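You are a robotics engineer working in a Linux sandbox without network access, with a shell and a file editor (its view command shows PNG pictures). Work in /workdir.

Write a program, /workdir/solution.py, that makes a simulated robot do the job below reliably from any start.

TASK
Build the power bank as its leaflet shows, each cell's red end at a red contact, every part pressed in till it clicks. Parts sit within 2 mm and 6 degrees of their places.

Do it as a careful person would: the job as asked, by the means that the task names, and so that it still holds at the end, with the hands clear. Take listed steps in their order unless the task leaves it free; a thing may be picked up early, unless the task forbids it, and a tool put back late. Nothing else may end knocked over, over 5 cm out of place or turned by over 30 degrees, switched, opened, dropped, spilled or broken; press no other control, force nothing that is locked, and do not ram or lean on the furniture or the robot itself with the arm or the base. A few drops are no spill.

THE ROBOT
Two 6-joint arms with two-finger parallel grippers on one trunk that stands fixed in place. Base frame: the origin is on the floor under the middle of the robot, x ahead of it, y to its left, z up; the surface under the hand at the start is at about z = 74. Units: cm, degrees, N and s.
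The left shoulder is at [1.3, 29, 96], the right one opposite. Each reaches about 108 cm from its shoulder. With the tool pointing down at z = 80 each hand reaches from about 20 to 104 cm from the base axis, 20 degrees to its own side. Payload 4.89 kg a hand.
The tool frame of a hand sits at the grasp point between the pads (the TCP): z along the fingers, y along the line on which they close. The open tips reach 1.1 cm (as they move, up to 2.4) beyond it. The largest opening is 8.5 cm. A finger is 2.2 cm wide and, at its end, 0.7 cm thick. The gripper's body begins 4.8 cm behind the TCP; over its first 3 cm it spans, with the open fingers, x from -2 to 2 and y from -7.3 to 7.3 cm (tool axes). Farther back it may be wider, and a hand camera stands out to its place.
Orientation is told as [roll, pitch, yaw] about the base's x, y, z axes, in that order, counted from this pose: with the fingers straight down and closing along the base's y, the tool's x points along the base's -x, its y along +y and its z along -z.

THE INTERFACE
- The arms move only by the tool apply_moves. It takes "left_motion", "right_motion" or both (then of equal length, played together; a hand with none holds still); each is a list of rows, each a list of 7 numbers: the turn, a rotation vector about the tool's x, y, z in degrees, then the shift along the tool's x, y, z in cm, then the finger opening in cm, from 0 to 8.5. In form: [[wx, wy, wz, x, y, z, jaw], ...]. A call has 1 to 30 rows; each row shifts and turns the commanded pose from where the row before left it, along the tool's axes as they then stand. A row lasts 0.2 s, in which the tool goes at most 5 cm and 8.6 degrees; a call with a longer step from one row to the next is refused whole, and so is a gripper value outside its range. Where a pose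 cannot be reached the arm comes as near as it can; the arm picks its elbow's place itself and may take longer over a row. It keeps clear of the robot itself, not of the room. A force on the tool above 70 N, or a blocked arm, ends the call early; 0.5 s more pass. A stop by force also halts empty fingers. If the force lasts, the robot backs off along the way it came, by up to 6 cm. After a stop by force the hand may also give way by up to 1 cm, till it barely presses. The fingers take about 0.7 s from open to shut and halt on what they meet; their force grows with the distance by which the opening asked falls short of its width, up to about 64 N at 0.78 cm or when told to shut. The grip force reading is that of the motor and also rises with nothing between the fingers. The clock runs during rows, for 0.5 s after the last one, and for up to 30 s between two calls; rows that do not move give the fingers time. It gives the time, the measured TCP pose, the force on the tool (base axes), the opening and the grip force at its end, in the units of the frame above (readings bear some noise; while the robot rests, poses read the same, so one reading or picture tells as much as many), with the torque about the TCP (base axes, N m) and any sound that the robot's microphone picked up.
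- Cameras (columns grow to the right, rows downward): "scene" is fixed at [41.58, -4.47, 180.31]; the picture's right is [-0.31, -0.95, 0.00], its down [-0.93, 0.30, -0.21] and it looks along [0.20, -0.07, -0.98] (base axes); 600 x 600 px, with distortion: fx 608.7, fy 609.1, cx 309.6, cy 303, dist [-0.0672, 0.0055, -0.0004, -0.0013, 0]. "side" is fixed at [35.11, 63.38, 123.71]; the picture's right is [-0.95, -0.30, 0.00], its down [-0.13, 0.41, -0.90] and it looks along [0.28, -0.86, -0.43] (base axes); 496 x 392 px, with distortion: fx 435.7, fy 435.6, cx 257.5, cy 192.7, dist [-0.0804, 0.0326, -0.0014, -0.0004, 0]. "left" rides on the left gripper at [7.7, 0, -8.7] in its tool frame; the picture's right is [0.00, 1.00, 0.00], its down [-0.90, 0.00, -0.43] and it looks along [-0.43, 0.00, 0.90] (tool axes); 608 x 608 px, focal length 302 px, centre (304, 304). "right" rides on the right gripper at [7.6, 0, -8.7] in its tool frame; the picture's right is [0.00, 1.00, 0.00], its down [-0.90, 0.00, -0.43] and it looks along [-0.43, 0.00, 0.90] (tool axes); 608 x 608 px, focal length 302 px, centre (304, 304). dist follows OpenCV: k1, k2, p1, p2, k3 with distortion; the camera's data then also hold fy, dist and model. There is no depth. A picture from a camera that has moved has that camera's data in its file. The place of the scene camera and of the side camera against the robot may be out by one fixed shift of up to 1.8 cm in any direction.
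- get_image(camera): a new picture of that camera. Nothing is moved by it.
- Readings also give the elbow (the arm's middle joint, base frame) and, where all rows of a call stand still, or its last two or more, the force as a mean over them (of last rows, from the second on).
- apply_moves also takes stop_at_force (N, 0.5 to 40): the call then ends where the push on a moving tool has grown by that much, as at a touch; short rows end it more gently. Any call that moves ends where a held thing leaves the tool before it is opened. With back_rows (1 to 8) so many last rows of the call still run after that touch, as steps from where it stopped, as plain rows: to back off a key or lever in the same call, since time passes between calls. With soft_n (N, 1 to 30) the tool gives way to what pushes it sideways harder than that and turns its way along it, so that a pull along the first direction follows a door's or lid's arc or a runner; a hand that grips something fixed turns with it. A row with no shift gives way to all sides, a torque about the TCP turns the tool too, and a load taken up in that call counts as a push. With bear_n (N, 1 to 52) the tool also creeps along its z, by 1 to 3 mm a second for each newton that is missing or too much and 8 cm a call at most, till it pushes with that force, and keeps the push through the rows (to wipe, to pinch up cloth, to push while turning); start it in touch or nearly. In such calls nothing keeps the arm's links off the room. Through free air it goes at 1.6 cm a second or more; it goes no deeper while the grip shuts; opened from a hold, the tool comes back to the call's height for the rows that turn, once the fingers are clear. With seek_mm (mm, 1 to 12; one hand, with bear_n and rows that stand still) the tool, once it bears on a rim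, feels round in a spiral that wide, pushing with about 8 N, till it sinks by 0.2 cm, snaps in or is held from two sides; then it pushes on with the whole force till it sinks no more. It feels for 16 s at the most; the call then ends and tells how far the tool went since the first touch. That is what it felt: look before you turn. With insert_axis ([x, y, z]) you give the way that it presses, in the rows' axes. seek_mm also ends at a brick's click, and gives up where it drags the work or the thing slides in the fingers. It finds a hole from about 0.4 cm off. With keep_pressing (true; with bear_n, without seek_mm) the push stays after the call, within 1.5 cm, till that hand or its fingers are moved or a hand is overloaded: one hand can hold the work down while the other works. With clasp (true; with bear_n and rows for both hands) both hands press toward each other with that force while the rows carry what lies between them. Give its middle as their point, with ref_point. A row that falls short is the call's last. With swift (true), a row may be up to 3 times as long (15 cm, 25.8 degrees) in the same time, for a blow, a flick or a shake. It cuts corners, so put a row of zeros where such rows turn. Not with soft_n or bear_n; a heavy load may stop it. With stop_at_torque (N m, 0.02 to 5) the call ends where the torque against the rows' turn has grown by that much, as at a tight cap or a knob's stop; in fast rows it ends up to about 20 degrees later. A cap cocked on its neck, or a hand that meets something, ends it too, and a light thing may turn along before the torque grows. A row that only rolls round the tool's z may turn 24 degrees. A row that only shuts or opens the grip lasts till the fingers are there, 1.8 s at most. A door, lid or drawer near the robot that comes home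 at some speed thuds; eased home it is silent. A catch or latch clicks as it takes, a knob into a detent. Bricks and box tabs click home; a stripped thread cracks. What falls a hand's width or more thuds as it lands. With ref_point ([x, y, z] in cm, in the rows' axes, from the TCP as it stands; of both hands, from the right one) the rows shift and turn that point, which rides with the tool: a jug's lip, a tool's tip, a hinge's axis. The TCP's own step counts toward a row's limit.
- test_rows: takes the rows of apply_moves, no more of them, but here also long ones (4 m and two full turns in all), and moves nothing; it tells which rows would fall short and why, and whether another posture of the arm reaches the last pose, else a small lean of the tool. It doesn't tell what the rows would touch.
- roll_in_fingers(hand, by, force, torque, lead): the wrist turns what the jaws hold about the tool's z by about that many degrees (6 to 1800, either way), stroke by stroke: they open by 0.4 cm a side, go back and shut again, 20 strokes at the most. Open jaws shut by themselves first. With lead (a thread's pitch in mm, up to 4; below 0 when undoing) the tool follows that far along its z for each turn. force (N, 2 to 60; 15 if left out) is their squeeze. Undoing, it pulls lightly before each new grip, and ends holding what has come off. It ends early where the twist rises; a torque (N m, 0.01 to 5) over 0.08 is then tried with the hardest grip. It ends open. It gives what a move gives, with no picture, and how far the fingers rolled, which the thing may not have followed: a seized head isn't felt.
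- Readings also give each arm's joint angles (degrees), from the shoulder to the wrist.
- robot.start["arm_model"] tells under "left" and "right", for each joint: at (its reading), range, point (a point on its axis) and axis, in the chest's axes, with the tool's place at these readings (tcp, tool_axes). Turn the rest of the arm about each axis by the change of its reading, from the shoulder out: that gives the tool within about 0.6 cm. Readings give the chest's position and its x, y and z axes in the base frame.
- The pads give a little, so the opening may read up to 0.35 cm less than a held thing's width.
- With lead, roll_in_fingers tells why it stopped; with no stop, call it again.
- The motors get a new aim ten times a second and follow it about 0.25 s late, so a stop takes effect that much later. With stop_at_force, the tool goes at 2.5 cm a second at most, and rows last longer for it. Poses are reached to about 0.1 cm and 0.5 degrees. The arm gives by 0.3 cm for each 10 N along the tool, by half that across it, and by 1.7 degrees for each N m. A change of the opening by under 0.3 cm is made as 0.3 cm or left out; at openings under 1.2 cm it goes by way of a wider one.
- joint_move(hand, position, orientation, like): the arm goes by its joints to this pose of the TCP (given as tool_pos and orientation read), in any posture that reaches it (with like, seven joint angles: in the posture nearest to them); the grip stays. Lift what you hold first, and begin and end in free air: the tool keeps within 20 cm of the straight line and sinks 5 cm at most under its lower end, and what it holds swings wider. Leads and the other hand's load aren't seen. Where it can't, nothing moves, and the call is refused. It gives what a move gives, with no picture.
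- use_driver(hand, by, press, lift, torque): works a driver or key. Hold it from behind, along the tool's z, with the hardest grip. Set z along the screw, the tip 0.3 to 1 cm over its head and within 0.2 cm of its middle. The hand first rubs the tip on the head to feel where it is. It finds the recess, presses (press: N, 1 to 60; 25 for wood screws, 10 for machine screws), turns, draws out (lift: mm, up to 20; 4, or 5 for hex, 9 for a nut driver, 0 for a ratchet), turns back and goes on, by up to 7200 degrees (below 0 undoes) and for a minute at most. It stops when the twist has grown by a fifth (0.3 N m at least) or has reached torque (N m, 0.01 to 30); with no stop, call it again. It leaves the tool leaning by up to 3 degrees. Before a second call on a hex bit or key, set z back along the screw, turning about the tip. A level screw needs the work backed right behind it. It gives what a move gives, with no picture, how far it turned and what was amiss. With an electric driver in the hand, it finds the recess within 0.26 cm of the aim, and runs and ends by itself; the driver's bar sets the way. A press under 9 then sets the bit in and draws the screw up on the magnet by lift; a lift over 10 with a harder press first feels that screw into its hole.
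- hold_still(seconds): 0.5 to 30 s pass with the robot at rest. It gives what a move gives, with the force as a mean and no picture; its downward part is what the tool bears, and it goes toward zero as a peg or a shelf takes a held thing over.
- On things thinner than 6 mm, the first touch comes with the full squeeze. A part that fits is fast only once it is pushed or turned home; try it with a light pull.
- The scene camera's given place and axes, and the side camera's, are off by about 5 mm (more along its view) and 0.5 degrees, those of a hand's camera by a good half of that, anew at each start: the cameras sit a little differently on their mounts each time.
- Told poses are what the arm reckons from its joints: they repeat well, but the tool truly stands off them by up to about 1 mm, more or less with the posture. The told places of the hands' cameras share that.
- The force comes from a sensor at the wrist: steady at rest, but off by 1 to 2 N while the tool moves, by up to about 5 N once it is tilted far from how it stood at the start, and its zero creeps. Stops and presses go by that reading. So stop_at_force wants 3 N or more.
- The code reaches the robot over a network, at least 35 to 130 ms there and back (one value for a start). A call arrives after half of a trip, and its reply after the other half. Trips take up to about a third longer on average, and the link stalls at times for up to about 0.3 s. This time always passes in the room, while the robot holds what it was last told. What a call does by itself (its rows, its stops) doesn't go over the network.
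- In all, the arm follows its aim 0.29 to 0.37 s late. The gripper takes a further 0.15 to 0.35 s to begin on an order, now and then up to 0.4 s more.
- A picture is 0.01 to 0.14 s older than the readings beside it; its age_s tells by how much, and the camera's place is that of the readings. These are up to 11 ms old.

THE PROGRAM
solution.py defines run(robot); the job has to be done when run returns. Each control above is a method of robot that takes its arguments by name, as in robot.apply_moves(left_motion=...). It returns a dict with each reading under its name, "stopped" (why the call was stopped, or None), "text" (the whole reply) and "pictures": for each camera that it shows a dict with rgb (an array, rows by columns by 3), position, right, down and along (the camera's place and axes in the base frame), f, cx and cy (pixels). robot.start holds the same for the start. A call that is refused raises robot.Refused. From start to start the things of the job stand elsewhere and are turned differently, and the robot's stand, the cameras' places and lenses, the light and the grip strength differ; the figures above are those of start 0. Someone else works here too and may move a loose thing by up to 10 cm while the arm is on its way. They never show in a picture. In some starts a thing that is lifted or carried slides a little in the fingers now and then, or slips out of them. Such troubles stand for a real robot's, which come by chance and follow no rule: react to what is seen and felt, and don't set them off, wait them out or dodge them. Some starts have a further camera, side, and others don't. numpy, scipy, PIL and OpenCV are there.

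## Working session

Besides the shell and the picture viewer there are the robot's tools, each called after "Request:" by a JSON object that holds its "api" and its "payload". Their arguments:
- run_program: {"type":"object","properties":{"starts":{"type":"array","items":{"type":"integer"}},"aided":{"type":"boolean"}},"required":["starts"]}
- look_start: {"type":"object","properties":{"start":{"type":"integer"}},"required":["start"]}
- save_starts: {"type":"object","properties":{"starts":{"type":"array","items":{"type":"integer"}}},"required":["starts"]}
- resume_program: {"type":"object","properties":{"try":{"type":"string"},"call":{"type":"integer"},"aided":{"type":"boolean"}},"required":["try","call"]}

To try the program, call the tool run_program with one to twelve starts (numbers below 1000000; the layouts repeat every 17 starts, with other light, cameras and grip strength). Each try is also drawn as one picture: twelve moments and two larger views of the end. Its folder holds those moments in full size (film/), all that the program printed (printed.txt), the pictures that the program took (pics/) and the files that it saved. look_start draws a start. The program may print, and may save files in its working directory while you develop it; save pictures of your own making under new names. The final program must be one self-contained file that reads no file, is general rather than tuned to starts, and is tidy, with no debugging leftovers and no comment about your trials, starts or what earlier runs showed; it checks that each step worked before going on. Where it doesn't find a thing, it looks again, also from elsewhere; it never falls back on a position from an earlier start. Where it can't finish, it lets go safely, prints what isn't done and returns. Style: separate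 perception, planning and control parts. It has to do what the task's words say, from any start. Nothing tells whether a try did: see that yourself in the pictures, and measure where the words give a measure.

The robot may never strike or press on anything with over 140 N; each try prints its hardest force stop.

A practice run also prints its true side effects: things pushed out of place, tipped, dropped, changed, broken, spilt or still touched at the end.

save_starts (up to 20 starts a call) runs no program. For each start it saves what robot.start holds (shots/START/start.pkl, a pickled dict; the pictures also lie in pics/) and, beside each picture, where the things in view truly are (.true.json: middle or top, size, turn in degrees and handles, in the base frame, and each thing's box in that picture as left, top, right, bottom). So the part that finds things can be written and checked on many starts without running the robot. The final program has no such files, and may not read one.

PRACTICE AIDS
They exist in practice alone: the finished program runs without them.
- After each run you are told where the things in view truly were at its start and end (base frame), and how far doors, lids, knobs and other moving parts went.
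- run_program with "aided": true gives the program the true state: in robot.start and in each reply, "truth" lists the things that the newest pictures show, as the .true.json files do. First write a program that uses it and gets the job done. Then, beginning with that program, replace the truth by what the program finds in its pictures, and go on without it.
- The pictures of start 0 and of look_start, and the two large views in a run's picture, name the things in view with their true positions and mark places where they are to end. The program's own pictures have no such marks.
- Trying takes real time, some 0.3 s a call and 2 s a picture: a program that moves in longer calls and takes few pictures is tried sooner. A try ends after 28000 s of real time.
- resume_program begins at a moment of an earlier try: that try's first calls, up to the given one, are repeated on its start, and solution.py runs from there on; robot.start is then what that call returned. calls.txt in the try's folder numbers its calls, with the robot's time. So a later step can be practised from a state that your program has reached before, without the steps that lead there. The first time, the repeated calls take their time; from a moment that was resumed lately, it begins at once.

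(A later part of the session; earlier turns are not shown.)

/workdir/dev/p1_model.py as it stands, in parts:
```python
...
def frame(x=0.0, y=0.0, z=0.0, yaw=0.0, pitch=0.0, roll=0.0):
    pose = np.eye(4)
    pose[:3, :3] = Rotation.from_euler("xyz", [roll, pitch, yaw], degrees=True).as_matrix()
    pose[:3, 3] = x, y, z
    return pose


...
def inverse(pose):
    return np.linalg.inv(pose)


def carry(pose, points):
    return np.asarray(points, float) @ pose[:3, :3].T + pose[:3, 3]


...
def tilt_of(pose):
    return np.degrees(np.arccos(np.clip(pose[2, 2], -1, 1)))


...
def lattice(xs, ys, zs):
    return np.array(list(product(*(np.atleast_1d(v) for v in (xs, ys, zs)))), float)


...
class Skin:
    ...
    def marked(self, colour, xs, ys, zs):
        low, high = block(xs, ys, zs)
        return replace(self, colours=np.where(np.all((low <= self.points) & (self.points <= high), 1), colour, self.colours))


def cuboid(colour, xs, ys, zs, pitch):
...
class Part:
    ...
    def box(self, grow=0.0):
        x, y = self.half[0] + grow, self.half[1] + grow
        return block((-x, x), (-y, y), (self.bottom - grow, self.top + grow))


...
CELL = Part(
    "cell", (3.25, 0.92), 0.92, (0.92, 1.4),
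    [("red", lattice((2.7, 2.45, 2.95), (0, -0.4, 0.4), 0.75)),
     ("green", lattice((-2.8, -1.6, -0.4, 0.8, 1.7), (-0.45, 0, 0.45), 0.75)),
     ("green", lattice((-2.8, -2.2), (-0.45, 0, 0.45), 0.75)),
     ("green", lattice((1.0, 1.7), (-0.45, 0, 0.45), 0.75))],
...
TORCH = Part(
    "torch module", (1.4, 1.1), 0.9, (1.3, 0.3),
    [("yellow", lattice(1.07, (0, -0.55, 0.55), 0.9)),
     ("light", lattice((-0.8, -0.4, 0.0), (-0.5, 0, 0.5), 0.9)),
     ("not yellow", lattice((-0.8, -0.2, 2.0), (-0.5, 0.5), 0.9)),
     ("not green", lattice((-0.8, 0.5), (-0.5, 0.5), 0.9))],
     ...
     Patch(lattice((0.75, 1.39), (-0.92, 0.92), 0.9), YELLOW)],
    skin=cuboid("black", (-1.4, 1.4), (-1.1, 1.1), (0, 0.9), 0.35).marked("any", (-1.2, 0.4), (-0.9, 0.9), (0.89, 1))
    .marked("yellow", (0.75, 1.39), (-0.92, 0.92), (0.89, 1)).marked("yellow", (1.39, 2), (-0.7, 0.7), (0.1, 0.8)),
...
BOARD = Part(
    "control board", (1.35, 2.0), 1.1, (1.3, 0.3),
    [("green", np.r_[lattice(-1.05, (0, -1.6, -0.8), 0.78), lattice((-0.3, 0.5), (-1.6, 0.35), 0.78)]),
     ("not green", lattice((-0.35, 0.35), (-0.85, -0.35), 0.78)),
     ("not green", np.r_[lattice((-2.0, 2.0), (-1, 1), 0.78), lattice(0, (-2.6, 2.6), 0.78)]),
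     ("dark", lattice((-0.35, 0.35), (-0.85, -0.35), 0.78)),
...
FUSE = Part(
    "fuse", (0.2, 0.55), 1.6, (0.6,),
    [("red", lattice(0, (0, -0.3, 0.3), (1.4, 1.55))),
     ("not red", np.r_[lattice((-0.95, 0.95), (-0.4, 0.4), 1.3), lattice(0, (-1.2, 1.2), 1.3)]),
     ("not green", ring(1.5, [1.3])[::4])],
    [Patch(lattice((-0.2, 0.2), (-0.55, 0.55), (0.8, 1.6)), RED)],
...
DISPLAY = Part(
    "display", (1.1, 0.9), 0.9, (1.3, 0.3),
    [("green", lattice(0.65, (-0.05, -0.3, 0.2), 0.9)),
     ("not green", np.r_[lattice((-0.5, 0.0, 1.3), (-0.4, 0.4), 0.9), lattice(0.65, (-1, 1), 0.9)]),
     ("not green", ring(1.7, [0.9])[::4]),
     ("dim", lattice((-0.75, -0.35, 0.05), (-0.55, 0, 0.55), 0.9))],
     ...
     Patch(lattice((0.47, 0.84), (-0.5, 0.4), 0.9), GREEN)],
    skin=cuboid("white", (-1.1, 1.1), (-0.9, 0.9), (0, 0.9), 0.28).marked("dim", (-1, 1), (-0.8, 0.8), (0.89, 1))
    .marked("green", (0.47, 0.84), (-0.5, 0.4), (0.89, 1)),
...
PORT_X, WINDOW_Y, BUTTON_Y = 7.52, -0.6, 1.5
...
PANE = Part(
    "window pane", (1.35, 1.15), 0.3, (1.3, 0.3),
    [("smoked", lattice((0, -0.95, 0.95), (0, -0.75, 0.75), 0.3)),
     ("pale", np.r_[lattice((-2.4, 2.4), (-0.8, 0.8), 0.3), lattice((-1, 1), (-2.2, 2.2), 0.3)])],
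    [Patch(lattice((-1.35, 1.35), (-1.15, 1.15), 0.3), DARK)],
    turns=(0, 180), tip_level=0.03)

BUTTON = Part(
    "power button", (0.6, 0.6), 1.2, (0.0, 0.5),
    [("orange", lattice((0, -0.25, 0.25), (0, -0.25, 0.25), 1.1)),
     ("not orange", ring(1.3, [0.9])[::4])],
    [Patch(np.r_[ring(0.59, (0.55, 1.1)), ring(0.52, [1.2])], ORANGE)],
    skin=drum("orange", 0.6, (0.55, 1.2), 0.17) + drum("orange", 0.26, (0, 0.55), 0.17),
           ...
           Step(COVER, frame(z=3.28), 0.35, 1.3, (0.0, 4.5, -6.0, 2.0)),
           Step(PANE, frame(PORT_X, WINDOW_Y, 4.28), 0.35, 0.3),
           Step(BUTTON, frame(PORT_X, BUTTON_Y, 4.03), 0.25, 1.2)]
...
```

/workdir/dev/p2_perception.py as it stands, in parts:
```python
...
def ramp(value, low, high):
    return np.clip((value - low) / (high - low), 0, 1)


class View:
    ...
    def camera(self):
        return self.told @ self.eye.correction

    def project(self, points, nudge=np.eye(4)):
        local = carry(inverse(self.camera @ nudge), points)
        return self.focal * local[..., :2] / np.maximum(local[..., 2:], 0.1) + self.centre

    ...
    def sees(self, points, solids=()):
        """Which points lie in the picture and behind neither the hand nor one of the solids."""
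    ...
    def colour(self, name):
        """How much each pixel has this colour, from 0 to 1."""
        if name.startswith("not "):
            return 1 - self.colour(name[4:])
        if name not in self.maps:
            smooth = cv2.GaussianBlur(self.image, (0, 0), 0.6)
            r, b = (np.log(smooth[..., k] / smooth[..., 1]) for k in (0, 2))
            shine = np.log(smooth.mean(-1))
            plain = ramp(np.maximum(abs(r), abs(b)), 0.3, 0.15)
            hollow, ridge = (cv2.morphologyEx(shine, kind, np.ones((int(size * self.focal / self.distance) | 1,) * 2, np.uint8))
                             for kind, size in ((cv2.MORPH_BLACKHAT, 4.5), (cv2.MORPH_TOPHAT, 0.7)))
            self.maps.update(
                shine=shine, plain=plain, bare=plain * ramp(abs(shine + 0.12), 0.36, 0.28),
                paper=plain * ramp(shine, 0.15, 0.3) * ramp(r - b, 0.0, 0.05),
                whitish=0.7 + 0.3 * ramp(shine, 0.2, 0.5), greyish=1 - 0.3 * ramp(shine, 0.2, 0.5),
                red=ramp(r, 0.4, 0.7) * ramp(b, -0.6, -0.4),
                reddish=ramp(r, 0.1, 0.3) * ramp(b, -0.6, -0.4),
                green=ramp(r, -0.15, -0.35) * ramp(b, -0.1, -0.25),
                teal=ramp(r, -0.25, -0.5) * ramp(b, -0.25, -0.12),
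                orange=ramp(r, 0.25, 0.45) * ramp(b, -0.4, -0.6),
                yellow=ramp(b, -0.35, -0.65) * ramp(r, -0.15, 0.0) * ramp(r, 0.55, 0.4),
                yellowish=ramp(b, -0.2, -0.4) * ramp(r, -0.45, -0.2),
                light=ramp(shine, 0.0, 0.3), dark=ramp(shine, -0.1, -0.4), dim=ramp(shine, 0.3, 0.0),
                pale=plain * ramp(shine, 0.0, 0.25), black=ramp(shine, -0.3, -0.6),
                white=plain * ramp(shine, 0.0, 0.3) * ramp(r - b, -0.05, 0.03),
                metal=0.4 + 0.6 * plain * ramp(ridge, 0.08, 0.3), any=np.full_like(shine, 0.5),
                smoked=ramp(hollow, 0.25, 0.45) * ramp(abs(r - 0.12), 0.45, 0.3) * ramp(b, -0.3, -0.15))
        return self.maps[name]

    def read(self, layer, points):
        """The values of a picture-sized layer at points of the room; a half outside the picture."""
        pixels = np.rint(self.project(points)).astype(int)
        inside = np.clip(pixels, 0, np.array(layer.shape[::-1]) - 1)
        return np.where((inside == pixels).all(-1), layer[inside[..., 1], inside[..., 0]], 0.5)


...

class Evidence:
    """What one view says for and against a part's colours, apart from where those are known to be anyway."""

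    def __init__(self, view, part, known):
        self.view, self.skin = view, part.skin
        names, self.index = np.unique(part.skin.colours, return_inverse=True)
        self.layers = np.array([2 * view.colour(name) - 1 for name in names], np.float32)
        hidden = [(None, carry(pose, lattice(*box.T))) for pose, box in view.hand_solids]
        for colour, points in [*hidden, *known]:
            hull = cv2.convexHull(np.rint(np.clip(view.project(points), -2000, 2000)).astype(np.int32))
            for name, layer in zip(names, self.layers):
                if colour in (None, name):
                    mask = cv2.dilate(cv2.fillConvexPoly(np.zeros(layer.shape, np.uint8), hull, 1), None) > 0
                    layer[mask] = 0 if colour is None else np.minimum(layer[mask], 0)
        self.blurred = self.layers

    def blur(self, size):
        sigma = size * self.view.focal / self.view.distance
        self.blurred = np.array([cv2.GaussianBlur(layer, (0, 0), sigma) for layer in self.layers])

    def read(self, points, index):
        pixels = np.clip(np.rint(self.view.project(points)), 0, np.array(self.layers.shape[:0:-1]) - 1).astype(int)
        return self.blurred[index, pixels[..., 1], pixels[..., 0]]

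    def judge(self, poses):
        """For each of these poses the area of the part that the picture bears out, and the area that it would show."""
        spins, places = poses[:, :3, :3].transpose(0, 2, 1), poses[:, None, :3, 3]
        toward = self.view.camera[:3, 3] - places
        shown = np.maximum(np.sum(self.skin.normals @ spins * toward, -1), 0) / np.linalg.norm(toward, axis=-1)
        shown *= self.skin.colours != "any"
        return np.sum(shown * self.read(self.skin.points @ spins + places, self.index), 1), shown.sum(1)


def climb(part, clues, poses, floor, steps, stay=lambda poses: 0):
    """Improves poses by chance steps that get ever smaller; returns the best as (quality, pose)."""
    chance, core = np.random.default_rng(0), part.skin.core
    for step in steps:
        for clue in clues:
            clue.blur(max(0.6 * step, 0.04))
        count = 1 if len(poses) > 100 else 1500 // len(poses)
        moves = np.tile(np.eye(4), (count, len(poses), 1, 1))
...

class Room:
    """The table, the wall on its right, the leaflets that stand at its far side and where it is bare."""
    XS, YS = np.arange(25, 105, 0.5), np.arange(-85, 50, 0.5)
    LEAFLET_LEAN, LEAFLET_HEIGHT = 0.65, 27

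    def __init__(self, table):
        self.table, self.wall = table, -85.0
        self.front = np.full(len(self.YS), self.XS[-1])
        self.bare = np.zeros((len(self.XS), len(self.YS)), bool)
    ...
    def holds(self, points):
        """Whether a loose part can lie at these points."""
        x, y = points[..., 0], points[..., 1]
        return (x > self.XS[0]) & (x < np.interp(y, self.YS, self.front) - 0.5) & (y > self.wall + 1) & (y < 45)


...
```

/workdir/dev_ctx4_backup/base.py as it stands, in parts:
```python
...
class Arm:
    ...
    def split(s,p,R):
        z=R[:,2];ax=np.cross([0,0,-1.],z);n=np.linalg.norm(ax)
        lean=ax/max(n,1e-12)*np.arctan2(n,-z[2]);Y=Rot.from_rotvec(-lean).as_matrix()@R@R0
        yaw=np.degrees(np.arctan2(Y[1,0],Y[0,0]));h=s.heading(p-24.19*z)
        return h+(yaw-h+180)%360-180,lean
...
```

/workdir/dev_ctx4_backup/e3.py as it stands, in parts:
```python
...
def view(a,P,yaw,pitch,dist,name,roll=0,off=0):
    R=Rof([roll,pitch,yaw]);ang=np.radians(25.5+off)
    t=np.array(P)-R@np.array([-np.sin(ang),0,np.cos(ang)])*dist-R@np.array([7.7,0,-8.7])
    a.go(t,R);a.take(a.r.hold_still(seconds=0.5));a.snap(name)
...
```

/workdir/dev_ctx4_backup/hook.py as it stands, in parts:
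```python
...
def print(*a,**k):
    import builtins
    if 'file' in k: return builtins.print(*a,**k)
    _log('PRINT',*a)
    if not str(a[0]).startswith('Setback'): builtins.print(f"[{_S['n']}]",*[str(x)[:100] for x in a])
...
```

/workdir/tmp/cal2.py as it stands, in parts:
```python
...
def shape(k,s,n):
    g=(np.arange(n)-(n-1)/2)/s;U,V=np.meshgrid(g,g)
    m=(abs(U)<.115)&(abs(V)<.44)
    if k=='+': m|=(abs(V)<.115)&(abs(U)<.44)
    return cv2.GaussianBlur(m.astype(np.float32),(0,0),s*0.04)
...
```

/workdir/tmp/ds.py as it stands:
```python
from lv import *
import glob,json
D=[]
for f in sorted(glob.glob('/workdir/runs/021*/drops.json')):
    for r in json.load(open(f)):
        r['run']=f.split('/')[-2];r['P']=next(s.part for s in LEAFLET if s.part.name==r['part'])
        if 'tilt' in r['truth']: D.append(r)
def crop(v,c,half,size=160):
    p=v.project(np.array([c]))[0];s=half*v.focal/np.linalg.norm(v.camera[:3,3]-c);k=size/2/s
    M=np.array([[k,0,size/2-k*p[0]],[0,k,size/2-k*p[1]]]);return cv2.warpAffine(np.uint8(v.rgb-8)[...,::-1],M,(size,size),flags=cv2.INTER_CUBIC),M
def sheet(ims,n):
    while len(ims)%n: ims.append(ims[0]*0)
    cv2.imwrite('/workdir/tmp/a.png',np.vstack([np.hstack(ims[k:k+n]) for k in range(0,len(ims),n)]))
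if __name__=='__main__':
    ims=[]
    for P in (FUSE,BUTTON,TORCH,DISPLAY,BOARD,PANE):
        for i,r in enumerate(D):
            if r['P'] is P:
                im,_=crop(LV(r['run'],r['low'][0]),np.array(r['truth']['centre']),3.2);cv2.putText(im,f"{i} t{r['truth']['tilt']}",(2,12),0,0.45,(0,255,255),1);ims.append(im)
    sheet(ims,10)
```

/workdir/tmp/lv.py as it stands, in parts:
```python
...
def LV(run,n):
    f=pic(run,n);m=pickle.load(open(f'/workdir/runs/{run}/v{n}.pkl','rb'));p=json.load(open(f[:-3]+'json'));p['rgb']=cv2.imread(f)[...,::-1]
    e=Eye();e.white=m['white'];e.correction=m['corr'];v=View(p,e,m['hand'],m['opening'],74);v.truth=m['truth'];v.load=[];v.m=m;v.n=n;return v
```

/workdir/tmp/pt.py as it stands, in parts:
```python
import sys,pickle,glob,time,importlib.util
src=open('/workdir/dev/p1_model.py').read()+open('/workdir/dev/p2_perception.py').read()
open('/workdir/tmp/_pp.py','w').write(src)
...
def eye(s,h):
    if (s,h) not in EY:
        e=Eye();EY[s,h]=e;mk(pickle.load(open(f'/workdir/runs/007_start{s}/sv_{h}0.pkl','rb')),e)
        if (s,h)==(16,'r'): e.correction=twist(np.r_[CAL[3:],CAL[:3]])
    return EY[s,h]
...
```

```bash
cd /workdir; python3 - <<'E'
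p='dev/p2_perception.py';s=open(p).read()
a=s.index("class Evidence:");b=s.index("class Room:")
s=s[:a]+'''class Evidence:
    """What one view says for and against a part's colours, apart from where those are known to be anyway."""

    def __init__(self, view, part, known=(), solids=()):
        self.view, self.skin, self.solids = view, part.skin, solids
        names, self.index = np.unique(part.skin.colours, return_inverse=True)
        self.layers = np.array([2 * view.colour(name) - 1 for name in names], np.float32)
        hidden = [(None, carry(pose, lattice(*box.T))) for pose, box in view.hand_solids]
        for colour, points in [*known, *hidden]:
            hull = cv2.convexHull(np.rint(np.clip(view.project(points), -2000, 2000)).astype(np.int32))
            for name, layer in zip(names, self.layers):
                if colour in (None, name):
                    mask = cv2.dilate(cv2.fillConvexPoly(np.zeros(layer.shape, np.uint8), hull, 1), None) > 0
                    layer[mask] = 0 if colour is None else np.minimum(layer[mask], 0)
        self.layers[:, [0, -1]] = self.layers[:, :, [0, -1]] = 0
        self.blurred = self.layers

    def smooth(self, layer, size):
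        return cv2.GaussianBlur(layer, (0, 0), size * self.view.focal / self.view.distance)

    def blur(self, size):
        self.blurred = np.array([self.smooth(layer, size) for layer in self.layers])

    def presence(self, places):
        """How much the picture around these places looks like the part."""
        layer = np.maximum(self.layers[self.index[0]], 0.8 * self.layers.max(0) - 0.2)
        seen = self.view.sees(places, self.solids)
        return np.where(seen, self.view.read(self.smooth(layer, 0.5 * self.skin.radius), places), -0.4)

    def judge(self, poses):
        """For each of these poses the area of the part that the picture bears out, and the area that it would show."""
        local = np.float32(inverse(self.view.camera) @ poses)
        spins, places = local[:, :3, :3].transpose(0, 2, 1), local[:, None, :3, 3]
        points = np.float32(self.skin.points) @ spins + places
        facing = -np.float32(self.skin.normals) @ (spins @ places.transpose(0, 2, 1)) / np.linalg.norm(places, axis=-1)[..., None]
        shown = np.maximum(facing[..., 0], 0) * (self.skin.colours != "any")
        pixels = self.view.focal * points[..., :2] / points[..., 2:] + np.float32(self.view.centre + 0.5)
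        pixels = np.clip(pixels, 0, np.float32(self.layers.shape[:0:-1]) - 1).astype(int)
        return np.sum(shown * self.blurred[self.index, pixels[..., 1], pixels[..., 0]], 1), shown.sum(1)


def unlike(poses, core, count):
    """Of poses in their order of merit the first ones that differ in place or attitude."""
    middles, spins, kept = poses[:, :3, :3] @ core + poses[:, :3, 3], poses[:, :3, :3].reshape(-1, 9), []
    free = np.ones(len(poses), bool)
    while free.any() and len(kept) < count:
        kept.append(np.argmax(free))
        free &= (spins @ spins[kept[-1]] < 2.7) | (np.linalg.norm(middles - middles[kept[-1]], axis=1) > 1.2)
    return kept


def find_any_way(part, clues, middles, floor):
    """The pose of a part that lies in any way with its middle near one of these places, as (quality, pose).

    Many attitudes are tried, and ever fewer of them improved by chance steps that get ever smaller.
    """
    chance, skin = np.random.default_rng(0), part.skin
    poses = np.tile(np.eye(4), (1500, len(middles), 1, 1))
    poses[..., :3, :3] = Rotation.random(len(poses), random_state=0).as_matrix()[:, None]
    poses[..., :3, 3] = middles - poses[..., :3, :3] @ skin.core
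    poses = poses.reshape(-1, 4, 4)
    for step, count in zip(np.geomspace(0.2 * skin.radius + 0.1, 0.012, 18), np.geomspace(150, 1, 18)):
        for clue in clues:
            clue.blur(max(0.5 * step, 0.04))
        moves = np.tile(np.eye(4), (max(1, 2000 // len(poses)), 1, 1, 1)).repeat(len(poses), 1)
        moves = moves.reshape(-1, 4, 4)
        turns = Rotation.from_rotvec(chance.normal(0, 0.6 * step / skin.radius, (len(moves), 3))).as_matrix()
        moves[:, :3, :3] = turns
        moves[:, :3, 3] = skin.core - turns @ skin.core + chance.normal(0, 0.5 * step, (len(moves), 3))
        moves[:len(poses)] = np.eye(4)
        poses = (poses @ moves.reshape(-1, len(poses), 4, 4)).reshape(-1, 4, 4)
        lowest = np.min(poses[:, 2, :3] @ skin.points.T, 1) + poses[:, 2, 3]
        poses[:, 2, 3] += np.maximum(floor - lowest, 0)
        proof, area = np.sum([clue.judge(poses) for clue in clues], 0)
        order = np.argsort(-proof)
        kept = order[unlike(poses[order], skin.core, count)]
        poses = poses[kept]
    return proof[kept[0]] / area[kept[0]], poses[0]


def likely_places(part, clues, near, radius, room, count=4):
    """The places around a point at which all the views look most like the part."""
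    ticks = np.arange(-radius, radius, 0.3)
    places = lattice(ticks + near[0], ticks + near[1], room.table + np.arange(0.3, 6.5, 0.4))
    places = places[room.holds(places)]
    score = np.mean([clue.presence(places) for clue in clues], 0) - np.linalg.norm((places - near)[:, :2], axis=1) / 50
    found = []
    while len(found) < count and score.max() > -0.7:
        found.append(places[np.argmax(score)])
        score[np.linalg.norm((places - found[-1]) * [1, 1, 0.4], axis=1) < part.skin.radius + 0.3] = -1
    return np.array(found)


'''+s[b:]
s=s.replace("black=ramp(shine, -0.3, -0.6),\n                white=plain * ramp(shine, 0.0, 0.3) * ramp(r - b, -0.05, 0.03),",
"black=ramp(hollow, 0.25, 0.5) * ramp(shine, 0.0, -0.3),\n                white=plain * ramp(shine, -0.15, 0.1) * ramp(r - b, 0.03, 0.08), shaded=ramp(hollow, 0.1, 0.35),")
s=s.replace("metal=0.4 + 0.6 * plain * ramp(ridge, 0.08, 0.3)","metal=0.35 + 0.65 * plain * ramp(np.maximum(ridge, groove), 0.06, 0.2)")
s=s.replace('''hollow, ridge = (cv2.morphologyEx(shine, kind, np.ones((int(size * self.focal / self.distance) | 1,) * 2, np.uint8))
                             for kind, size in ((cv2.MORPH_BLACKHAT, 4.5), (cv2.MORPH_TOPHAT, 0.7)))''','''hollow, groove, ridge = (
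                cv2.morphologyEx(shine, kind, np.ones((int(size * self.focal / self.distance) | 1,) * 2, np.uint8))
                for kind, size in ((cv2.MORPH_BLACKHAT, 4.5), (cv2.MORPH_BLACKHAT, 0.6), (cv2.MORPH_TOPHAT, 0.6)))''')
open(p,'w').write(s)
p='dev/p1_model.py';s=open(p).read()
s=s.replace('.marked("any", (-1.2, 0.4), (-0.9, 0.9), (0.89, 1))','.marked("white", (-1.12, 0.32), (-0.82, 0.82), (0.89, 1))')
s=s.replace('.marked("dim", (-1, 1), (-0.8, 0.8), (0.89, 1))','.marked("black", (-1, 1), (-0.8, 0.8), (0.89, 1))')
s=s.replace("    turns=(0, 180), tip_level=0.03)",'    skin=cuboid("shaded", (-1.35, 1.35), (-1.15, 1.15), (0, 0.3), 0.3), turns=(0, 180), tip_level=-0.06)')
s=s.replace("frame(PORT_X, WINDOW_Y, 4.28), 0.35, 0.3)","frame(PORT_X, WINDOW_Y, 4.28), 0.44, 0.3)")
s=s.replace("""    return np.array(list(product(*(np.atleast_1d(v) for v in (xs, ys, zs)))), float)""","""    return np.stack(np.meshgrid(xs, ys, zs, indexing="ij"), -1).reshape(-1, 3).astype(float)""")
open(p,'w').write(s)
E
cat tmp/pt.py; cat > tmp/t.py <<'E'
from ds import *
import sys,time
from multiprocessing import Pool
def known(r,v):
    K=[];c0=np.array(r['truth']['centre'])
    for t in {tuple(t['centre']):t for n in r['high'] for t in LV(r['run'],n).truth}.values():
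        if np.linalg.norm(t['centre']-c0)<0.15: continue
        T=frame(*t['centre'],t['yaw'])
        if 'lithium' in t['name']: K+=[(('green','red')[k],carry(T,CELL.patches[k].points*1.05)) for k in (0,1)]
        if 'fuse' in t['name']: K+=[('red',carry(T,lattice((-.8,.8),(-.8,.8),(0,.8))))]
    return K
def job(i):
    r=D[i];P=r['P'];c=np.array(r['truth']['centre']);t=time.time();out=f"{i} {P.name[:6]} t{r['truth']['tilt']:3d}";near=np.array(r['drop']);K=known(r,0)
    for key,rad in (('high',12),('low',2)):
        V=[LV(r['run'],n) for n in r[key]];clues=[Evidence(v,P,K) for v in V]
        M=likely_places(P,clues,near,rad,Room(74),4 if rad>5 else 2)
        q,T=find_any_way(P,clues,M,73.95) if len(M) else (0,np.eye(4))
        mid=carry(T,(0,0,(P.top+P.bottom)/2));near=c+[.3,-.3,0];tl=tilt_of(T)
        if P is PANE: tl=min(tl,180-tl)
        out+=f" | q{q:.2f} e{np.linalg.norm(mid-c):.2f} t{tl:3.0f}"
    bad=np.linalg.norm(mid-c)>0.25 or (P is not CELL and abs(tl-r['truth']['tilt'])>12)
    ims=[]
    for v in V:
        im,M=crop(v,c,2.6 if P is not CELL else 4);p=v.project(carry(T,P.skin.points))@M[:,:2].T+M[:,2]
        vis=(P.skin.normals@T[:3,:3].T)@(v.camera[:3,3]-T[:3,3])>0
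        for x,cn in zip(p[vis],P.skin.colours[vis]):
            if cn!='any': cv2.circle(im,tuple(np.int32(np.clip(x,-999,999))),1,(255,255,0) if cn==P.skin.colours[0] else (255,0,255),-1)
        cv2.putText(im,str(i),(2,12),0,0.45,(0,255,255),1);ims.append(im)
    return out+f' {time.time()-t:.0f}s'+' BAD'*int(bad),ims if bad or len(sys.argv)>2 else []
if __name__=='__main__':
    cv2.setNumThreads(1)
    I=[i for P in (FUSE,BUTTON,TORCH,DISPLAY,BOARD,PANE,CELL) for i,r in enumerate(D) if r['P'] is P and (sys.argv[1]=='all' or any(a==str(i) or a in P.name for a in sys.argv[1].split(',')))]
    R=Pool(2).map(job,I,1);print('\n'.join(o for o,_ in R));ims=sum((x for _,x in R),[])
    if ims: sheet(ims,9)
E
cd tmp; OMP_NUM_THREADS=1 timeout 570 python3 t.py all
```

```text
import sys,pickle,glob,time,importlib.util
src=open('/workdir/dev/p1_model.py').read()+open('/workdir/dev/p2_perception.py').read()
open('/workdir/tmp/_pp.py','w').write(src)
from _pp import *
from mont import grid
np.set_printoptions(precision=2,suppress=True,linewidth=170)
CAL=np.array([0.096,-0.049,0.137,-0.139,0.157,-0.017])
EY={}
def eye(s,h):
    if (s,h) not in EY:
        e=Eye();EY[s,h]=e;mk(pickle.load(open(f'/workdir/runs/007_start{s}/sv_{h}0.pkl','rb')),e)
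        if (s,h)==(16,'r'): e.correction=twist(np.r_[CAL[3:],CAL[:3]])
    return EY[s,h]
def mk(p,e):
    H=frame(*p['tcp']);H[:3,:3]=p['R']@np.diag([-1,1,-1]);v=View(p,e,H,p['width'],74);v.truth=p['truth'];return v
def V(f,h='r'):
    f='/workdir/runs/'+f+'.pkl';s=int(f.split('start')[1].split('/')[0]);return mk(pickle.load(open(f,'rb')),eye(s,h))
NAMES={WHITE:'white bottom',GREY:'grey middle',CELL:'lithium',TORCH:'torch',BOARD:'control',FUSE:'fuse',DISPLAY:'charge',COVER:'top cover',PANE:'pane',BUTTON:'button'}
def truths(v,part):
    return [frame(t['centre'][0],t['centre'][1],t['centre'][2] if part is CELL else t['centre'][2]-t['size'][2]/2,t['yaw']) for t in v.truth if NAMES[part] in t['name']]
def draw(v,part,pose,solids=(),zoom=None,size=600,gain=110):
    o=Outline(v,part,pose,solids,2.5);off,tr=o.edges()
    P=o.pixels if len(o.pixels) else np.array([[304,304.]])
    c=(P.max(0)+P.min(0))/2;z=zoom or size/((P.max(0)-P.min(0)).max()+24)
    A=np.array([[z,0,size/2-z*c[0]],[0,z,size/2-z*c[1]]])
    im=cv2.warpAffine(np.clip((v.image[...,::-1]*gain),0,255).astype(np.uint8),A,(size,size),flags=cv2.INTER_CUBIC)
    for p,n,f,t in zip(o.pixels,o.normals,off,tr):
        a=A@[*p,1];b=A@[*(p+n*f),1]
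        if t>0.1: cv2.line(im,tuple(int(x*8) for x in a),tuple(int(x*8) for x in b),(0,255,255),1,cv2.LINE_AA,3)
        cv2.circle(im,tuple(int(x*8) for x in a),9,(255,0,255) if t>0.1 else (255,100,0),-1,cv2.LINE_AA,3)
    return im
def fmt(T): return f'({T[0,3]:.2f},{T[1,3]:.2f},{T[2,3]:.2f}) y{yaw_of(T):.1f} p{pitch_of(T):.1f}'
def alltruth(s):
    import json
    T={}
    for f in glob.glob(f'/workdir/shots/{s}/pics/*.true.json'):
        for t in json.load(open(f))['things']: T[t['name'],tuple(t['centre'])]=t
    for f in glob.glob(f'/workdir/runs/007_start{s}/*.pkl'):
        for t in pickle.load(open(f,'rb'))['truth']: T[t['name'],tuple(t['centre'])]=t
    return list(T.values())
5 fuse t 90 | q0.35 e0.14 t 93 | q0.54 e0.14 t 93 2s
15 fuse t 90 | q0.66 e0.07 t 86 | q0.74 e0.07 t 87 3s
16 fuse t 90 | q0.82 e0.10 t 91 | q0.84 e0.04 t 83 3s
24 fuse t 89 | q0.30 e0.76 t 97 | q0.34 e0.80 t 98 3s BAD
35 fuse t 90 | q0.85 e0.09 t 79 | q0.87 e0.08 t 83 3s
36 fuse t 90 | q0.86 e0.10 t 87 | q0.89 e0.08 t 85 3s
44 fuse t 90 | q0.68 e0.11 t 87 | q0.70 e0.12 t 86 3s
45 fuse t 90 | q0.85 e0.03 t 86 | q0.85 e0.02 t 86 3s
54 fuse t 90 | q0.52 e0.12 t 70 | q0.34 e0.10 t 85 3s
55 fuse t 90 | q0.83 e0.10 t 86 | q0.85 e0.11 t 86 3s
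65 fuse t 90 | q0.76 e0.05 t 74 | q0.78 e0.12 t 76 3s BAD
66 fuse t 90 | q0.62 e0.12 t 93 | q0.70 e0.05 t 86 3s
6 power  t180 | q0.36 e0.28 t155 | q0.52 e0.22 t170 2s
37 power  t180 | q0.03 e0.35 t138 | q0.51 e0.13 t173 2s
46 power  t 90 | q0.52 e0.21 t160 | q0.56 e0.19 t159 2s BAD
56 power  t180 | q0.12 e0.19 t138 | q0.56 e0.07 t175 2s
67 power  t 56 | q0.37 e0.17 t170 | q0.46 e0.20 t175 2s BAD
7 torch  t  7 | q0.76 e0.21 t  5 | q0.76 e0.10 t  6 3s
17 torch  t 23 | q0.71 e7.50 t167 | q0.64 e2.30 t128 3s BAD
47 torch  t162 | q0.97 e0.07 t167 | q0.96 e0.20 t169 3s
57 torch  t  0 | q0.89 e0.13 t  1 | q0.94 e0.08 t  2 3s
68 torch  t 90 | q0.91 e5.55 t175 | q0.70 e0.55 t149 3s BAD
8 displa t 90 | q0.67 e10.83 t138 | q0.62 e0.25 t 81 3s
18 displa t 14 | q0.01 e0.23 t150 | q-0.03 e1.08 t 27 3s BAD
30 displa t180 | q0.96 e6.57 t170 | q0.85 e0.26 t159 3s BAD
38 displa t 90 | q1.00 e13.19 t163 | q0.66 e0.06 t 93 3s
48 displa t  0 | q0.70 e8.30 t170 | q0.25 e0.59 t  2 3s BAD
58 displa t 62 | q0.73 e7.50 t148 | q0.61 e0.14 t 70 3s
69 displa t 90 | q0.75 e7.34 t123 | q0.49 e0.15 t 86 3s
9 contro t  0 | q0.93 e0.05 t  5 | q0.97 e0.03 t  4 3s
19 contro t 18 | q0.89 e0.13 t 16 | q0.94 e0.15 t 15 3s
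31 contro t174 | q0.32 e0.28 t159 | q0.35 e0.33 t168 2s BAD
39 contro t  0 | q0.91 e0.06 t  3 | q0.59 e0.13 t  3 3s
49 contro t 43 | q0.86 e0.13 t 43 | q0.92 e0.13 t 43 3s
59 contro t174 | q0.37 e0.49 t175 | q0.41 e0.33 t172 3s BAD
70 contro t 25 | q0.94 e0.14 t 24 | q0.72 e0.24 t  8 3s BAD
4 window t  0 | q0.93 e0.09 t  2 | q0.95 e0.08 t  2 2s
14 window t 34 | q0.98 e0.13 t 11 | q0.98 e0.19 t 11 2s BAD
29 window t  0 | q0.95 e0.14 t  4 | q0.94 e0.12 t  3 2s
34 window t  0 | q0.83 e10.28 t 11 | q0.95 e0.13 t  3 2s
43 window t  0 | q0.95 e0.15 t  4 | q0.96 e0.16 t  4 2s
53 window t 25 | q1.00 e0.72 t 12 | q0.99 e1.61 t 11 2s BAD
64 window t  0 | q0.99 e7.25 t 25 | q0.98 e0.17 t 12 2s
2 cell t 96 | q0.83 e0.17 t122 | q0.82 e0.12 t168 3s
3 cell t 96 | q0.78 e0.12 t 86 | q0.77 e0.13 t  3 3s
12 cell t 12 | q0.84 e0.05 t 66 | q0.85 e0.06 t107 3s
13 cell t 11 | q0.81 e0.13 t127 | q0.79 e0.13 t 67 3s
22 cell t 63 | q0.74 e0.13 t139 | q0.74 e0.08 t110 3s
23 cell t  9 | q0.83 e0.07 t111 | q0.82 e0.06 t127 3s
27 cell t 26 | q0.83 e0.08 t144 | q0.82 e0.09 t 82 3s
28 cell t  2 | q0.83 e0.11 t100 | q0.83 e0.05 t  7 3s
33 cell t  7 | q0.41 e0.87 t172 | q0.45 e0.34 t112 3s BAD
41 cell t 20 | q0.84 e0.04 t145 | q-0.31 e7.81 t120 3s BAD
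42 cell t 11 | q0.79 e0.08 t 89 | q0.78 e0.05 t 27 3s
51 cell t 11 | q0.86 e0.13 t 38 | q0.85 e0.13 t134 3s
52 cell t  2 | q-0.17 e10.12 t100 | q-0.18 e2.31 t166 3s BAD
62 cell t 32 | q0.76 e0.14 t 68 | q0.76 e0.15 t 93 3s
63 cell t 32 | q0.79 e6.07 t 18 | q0.72 e0.09 t 93 3s
```

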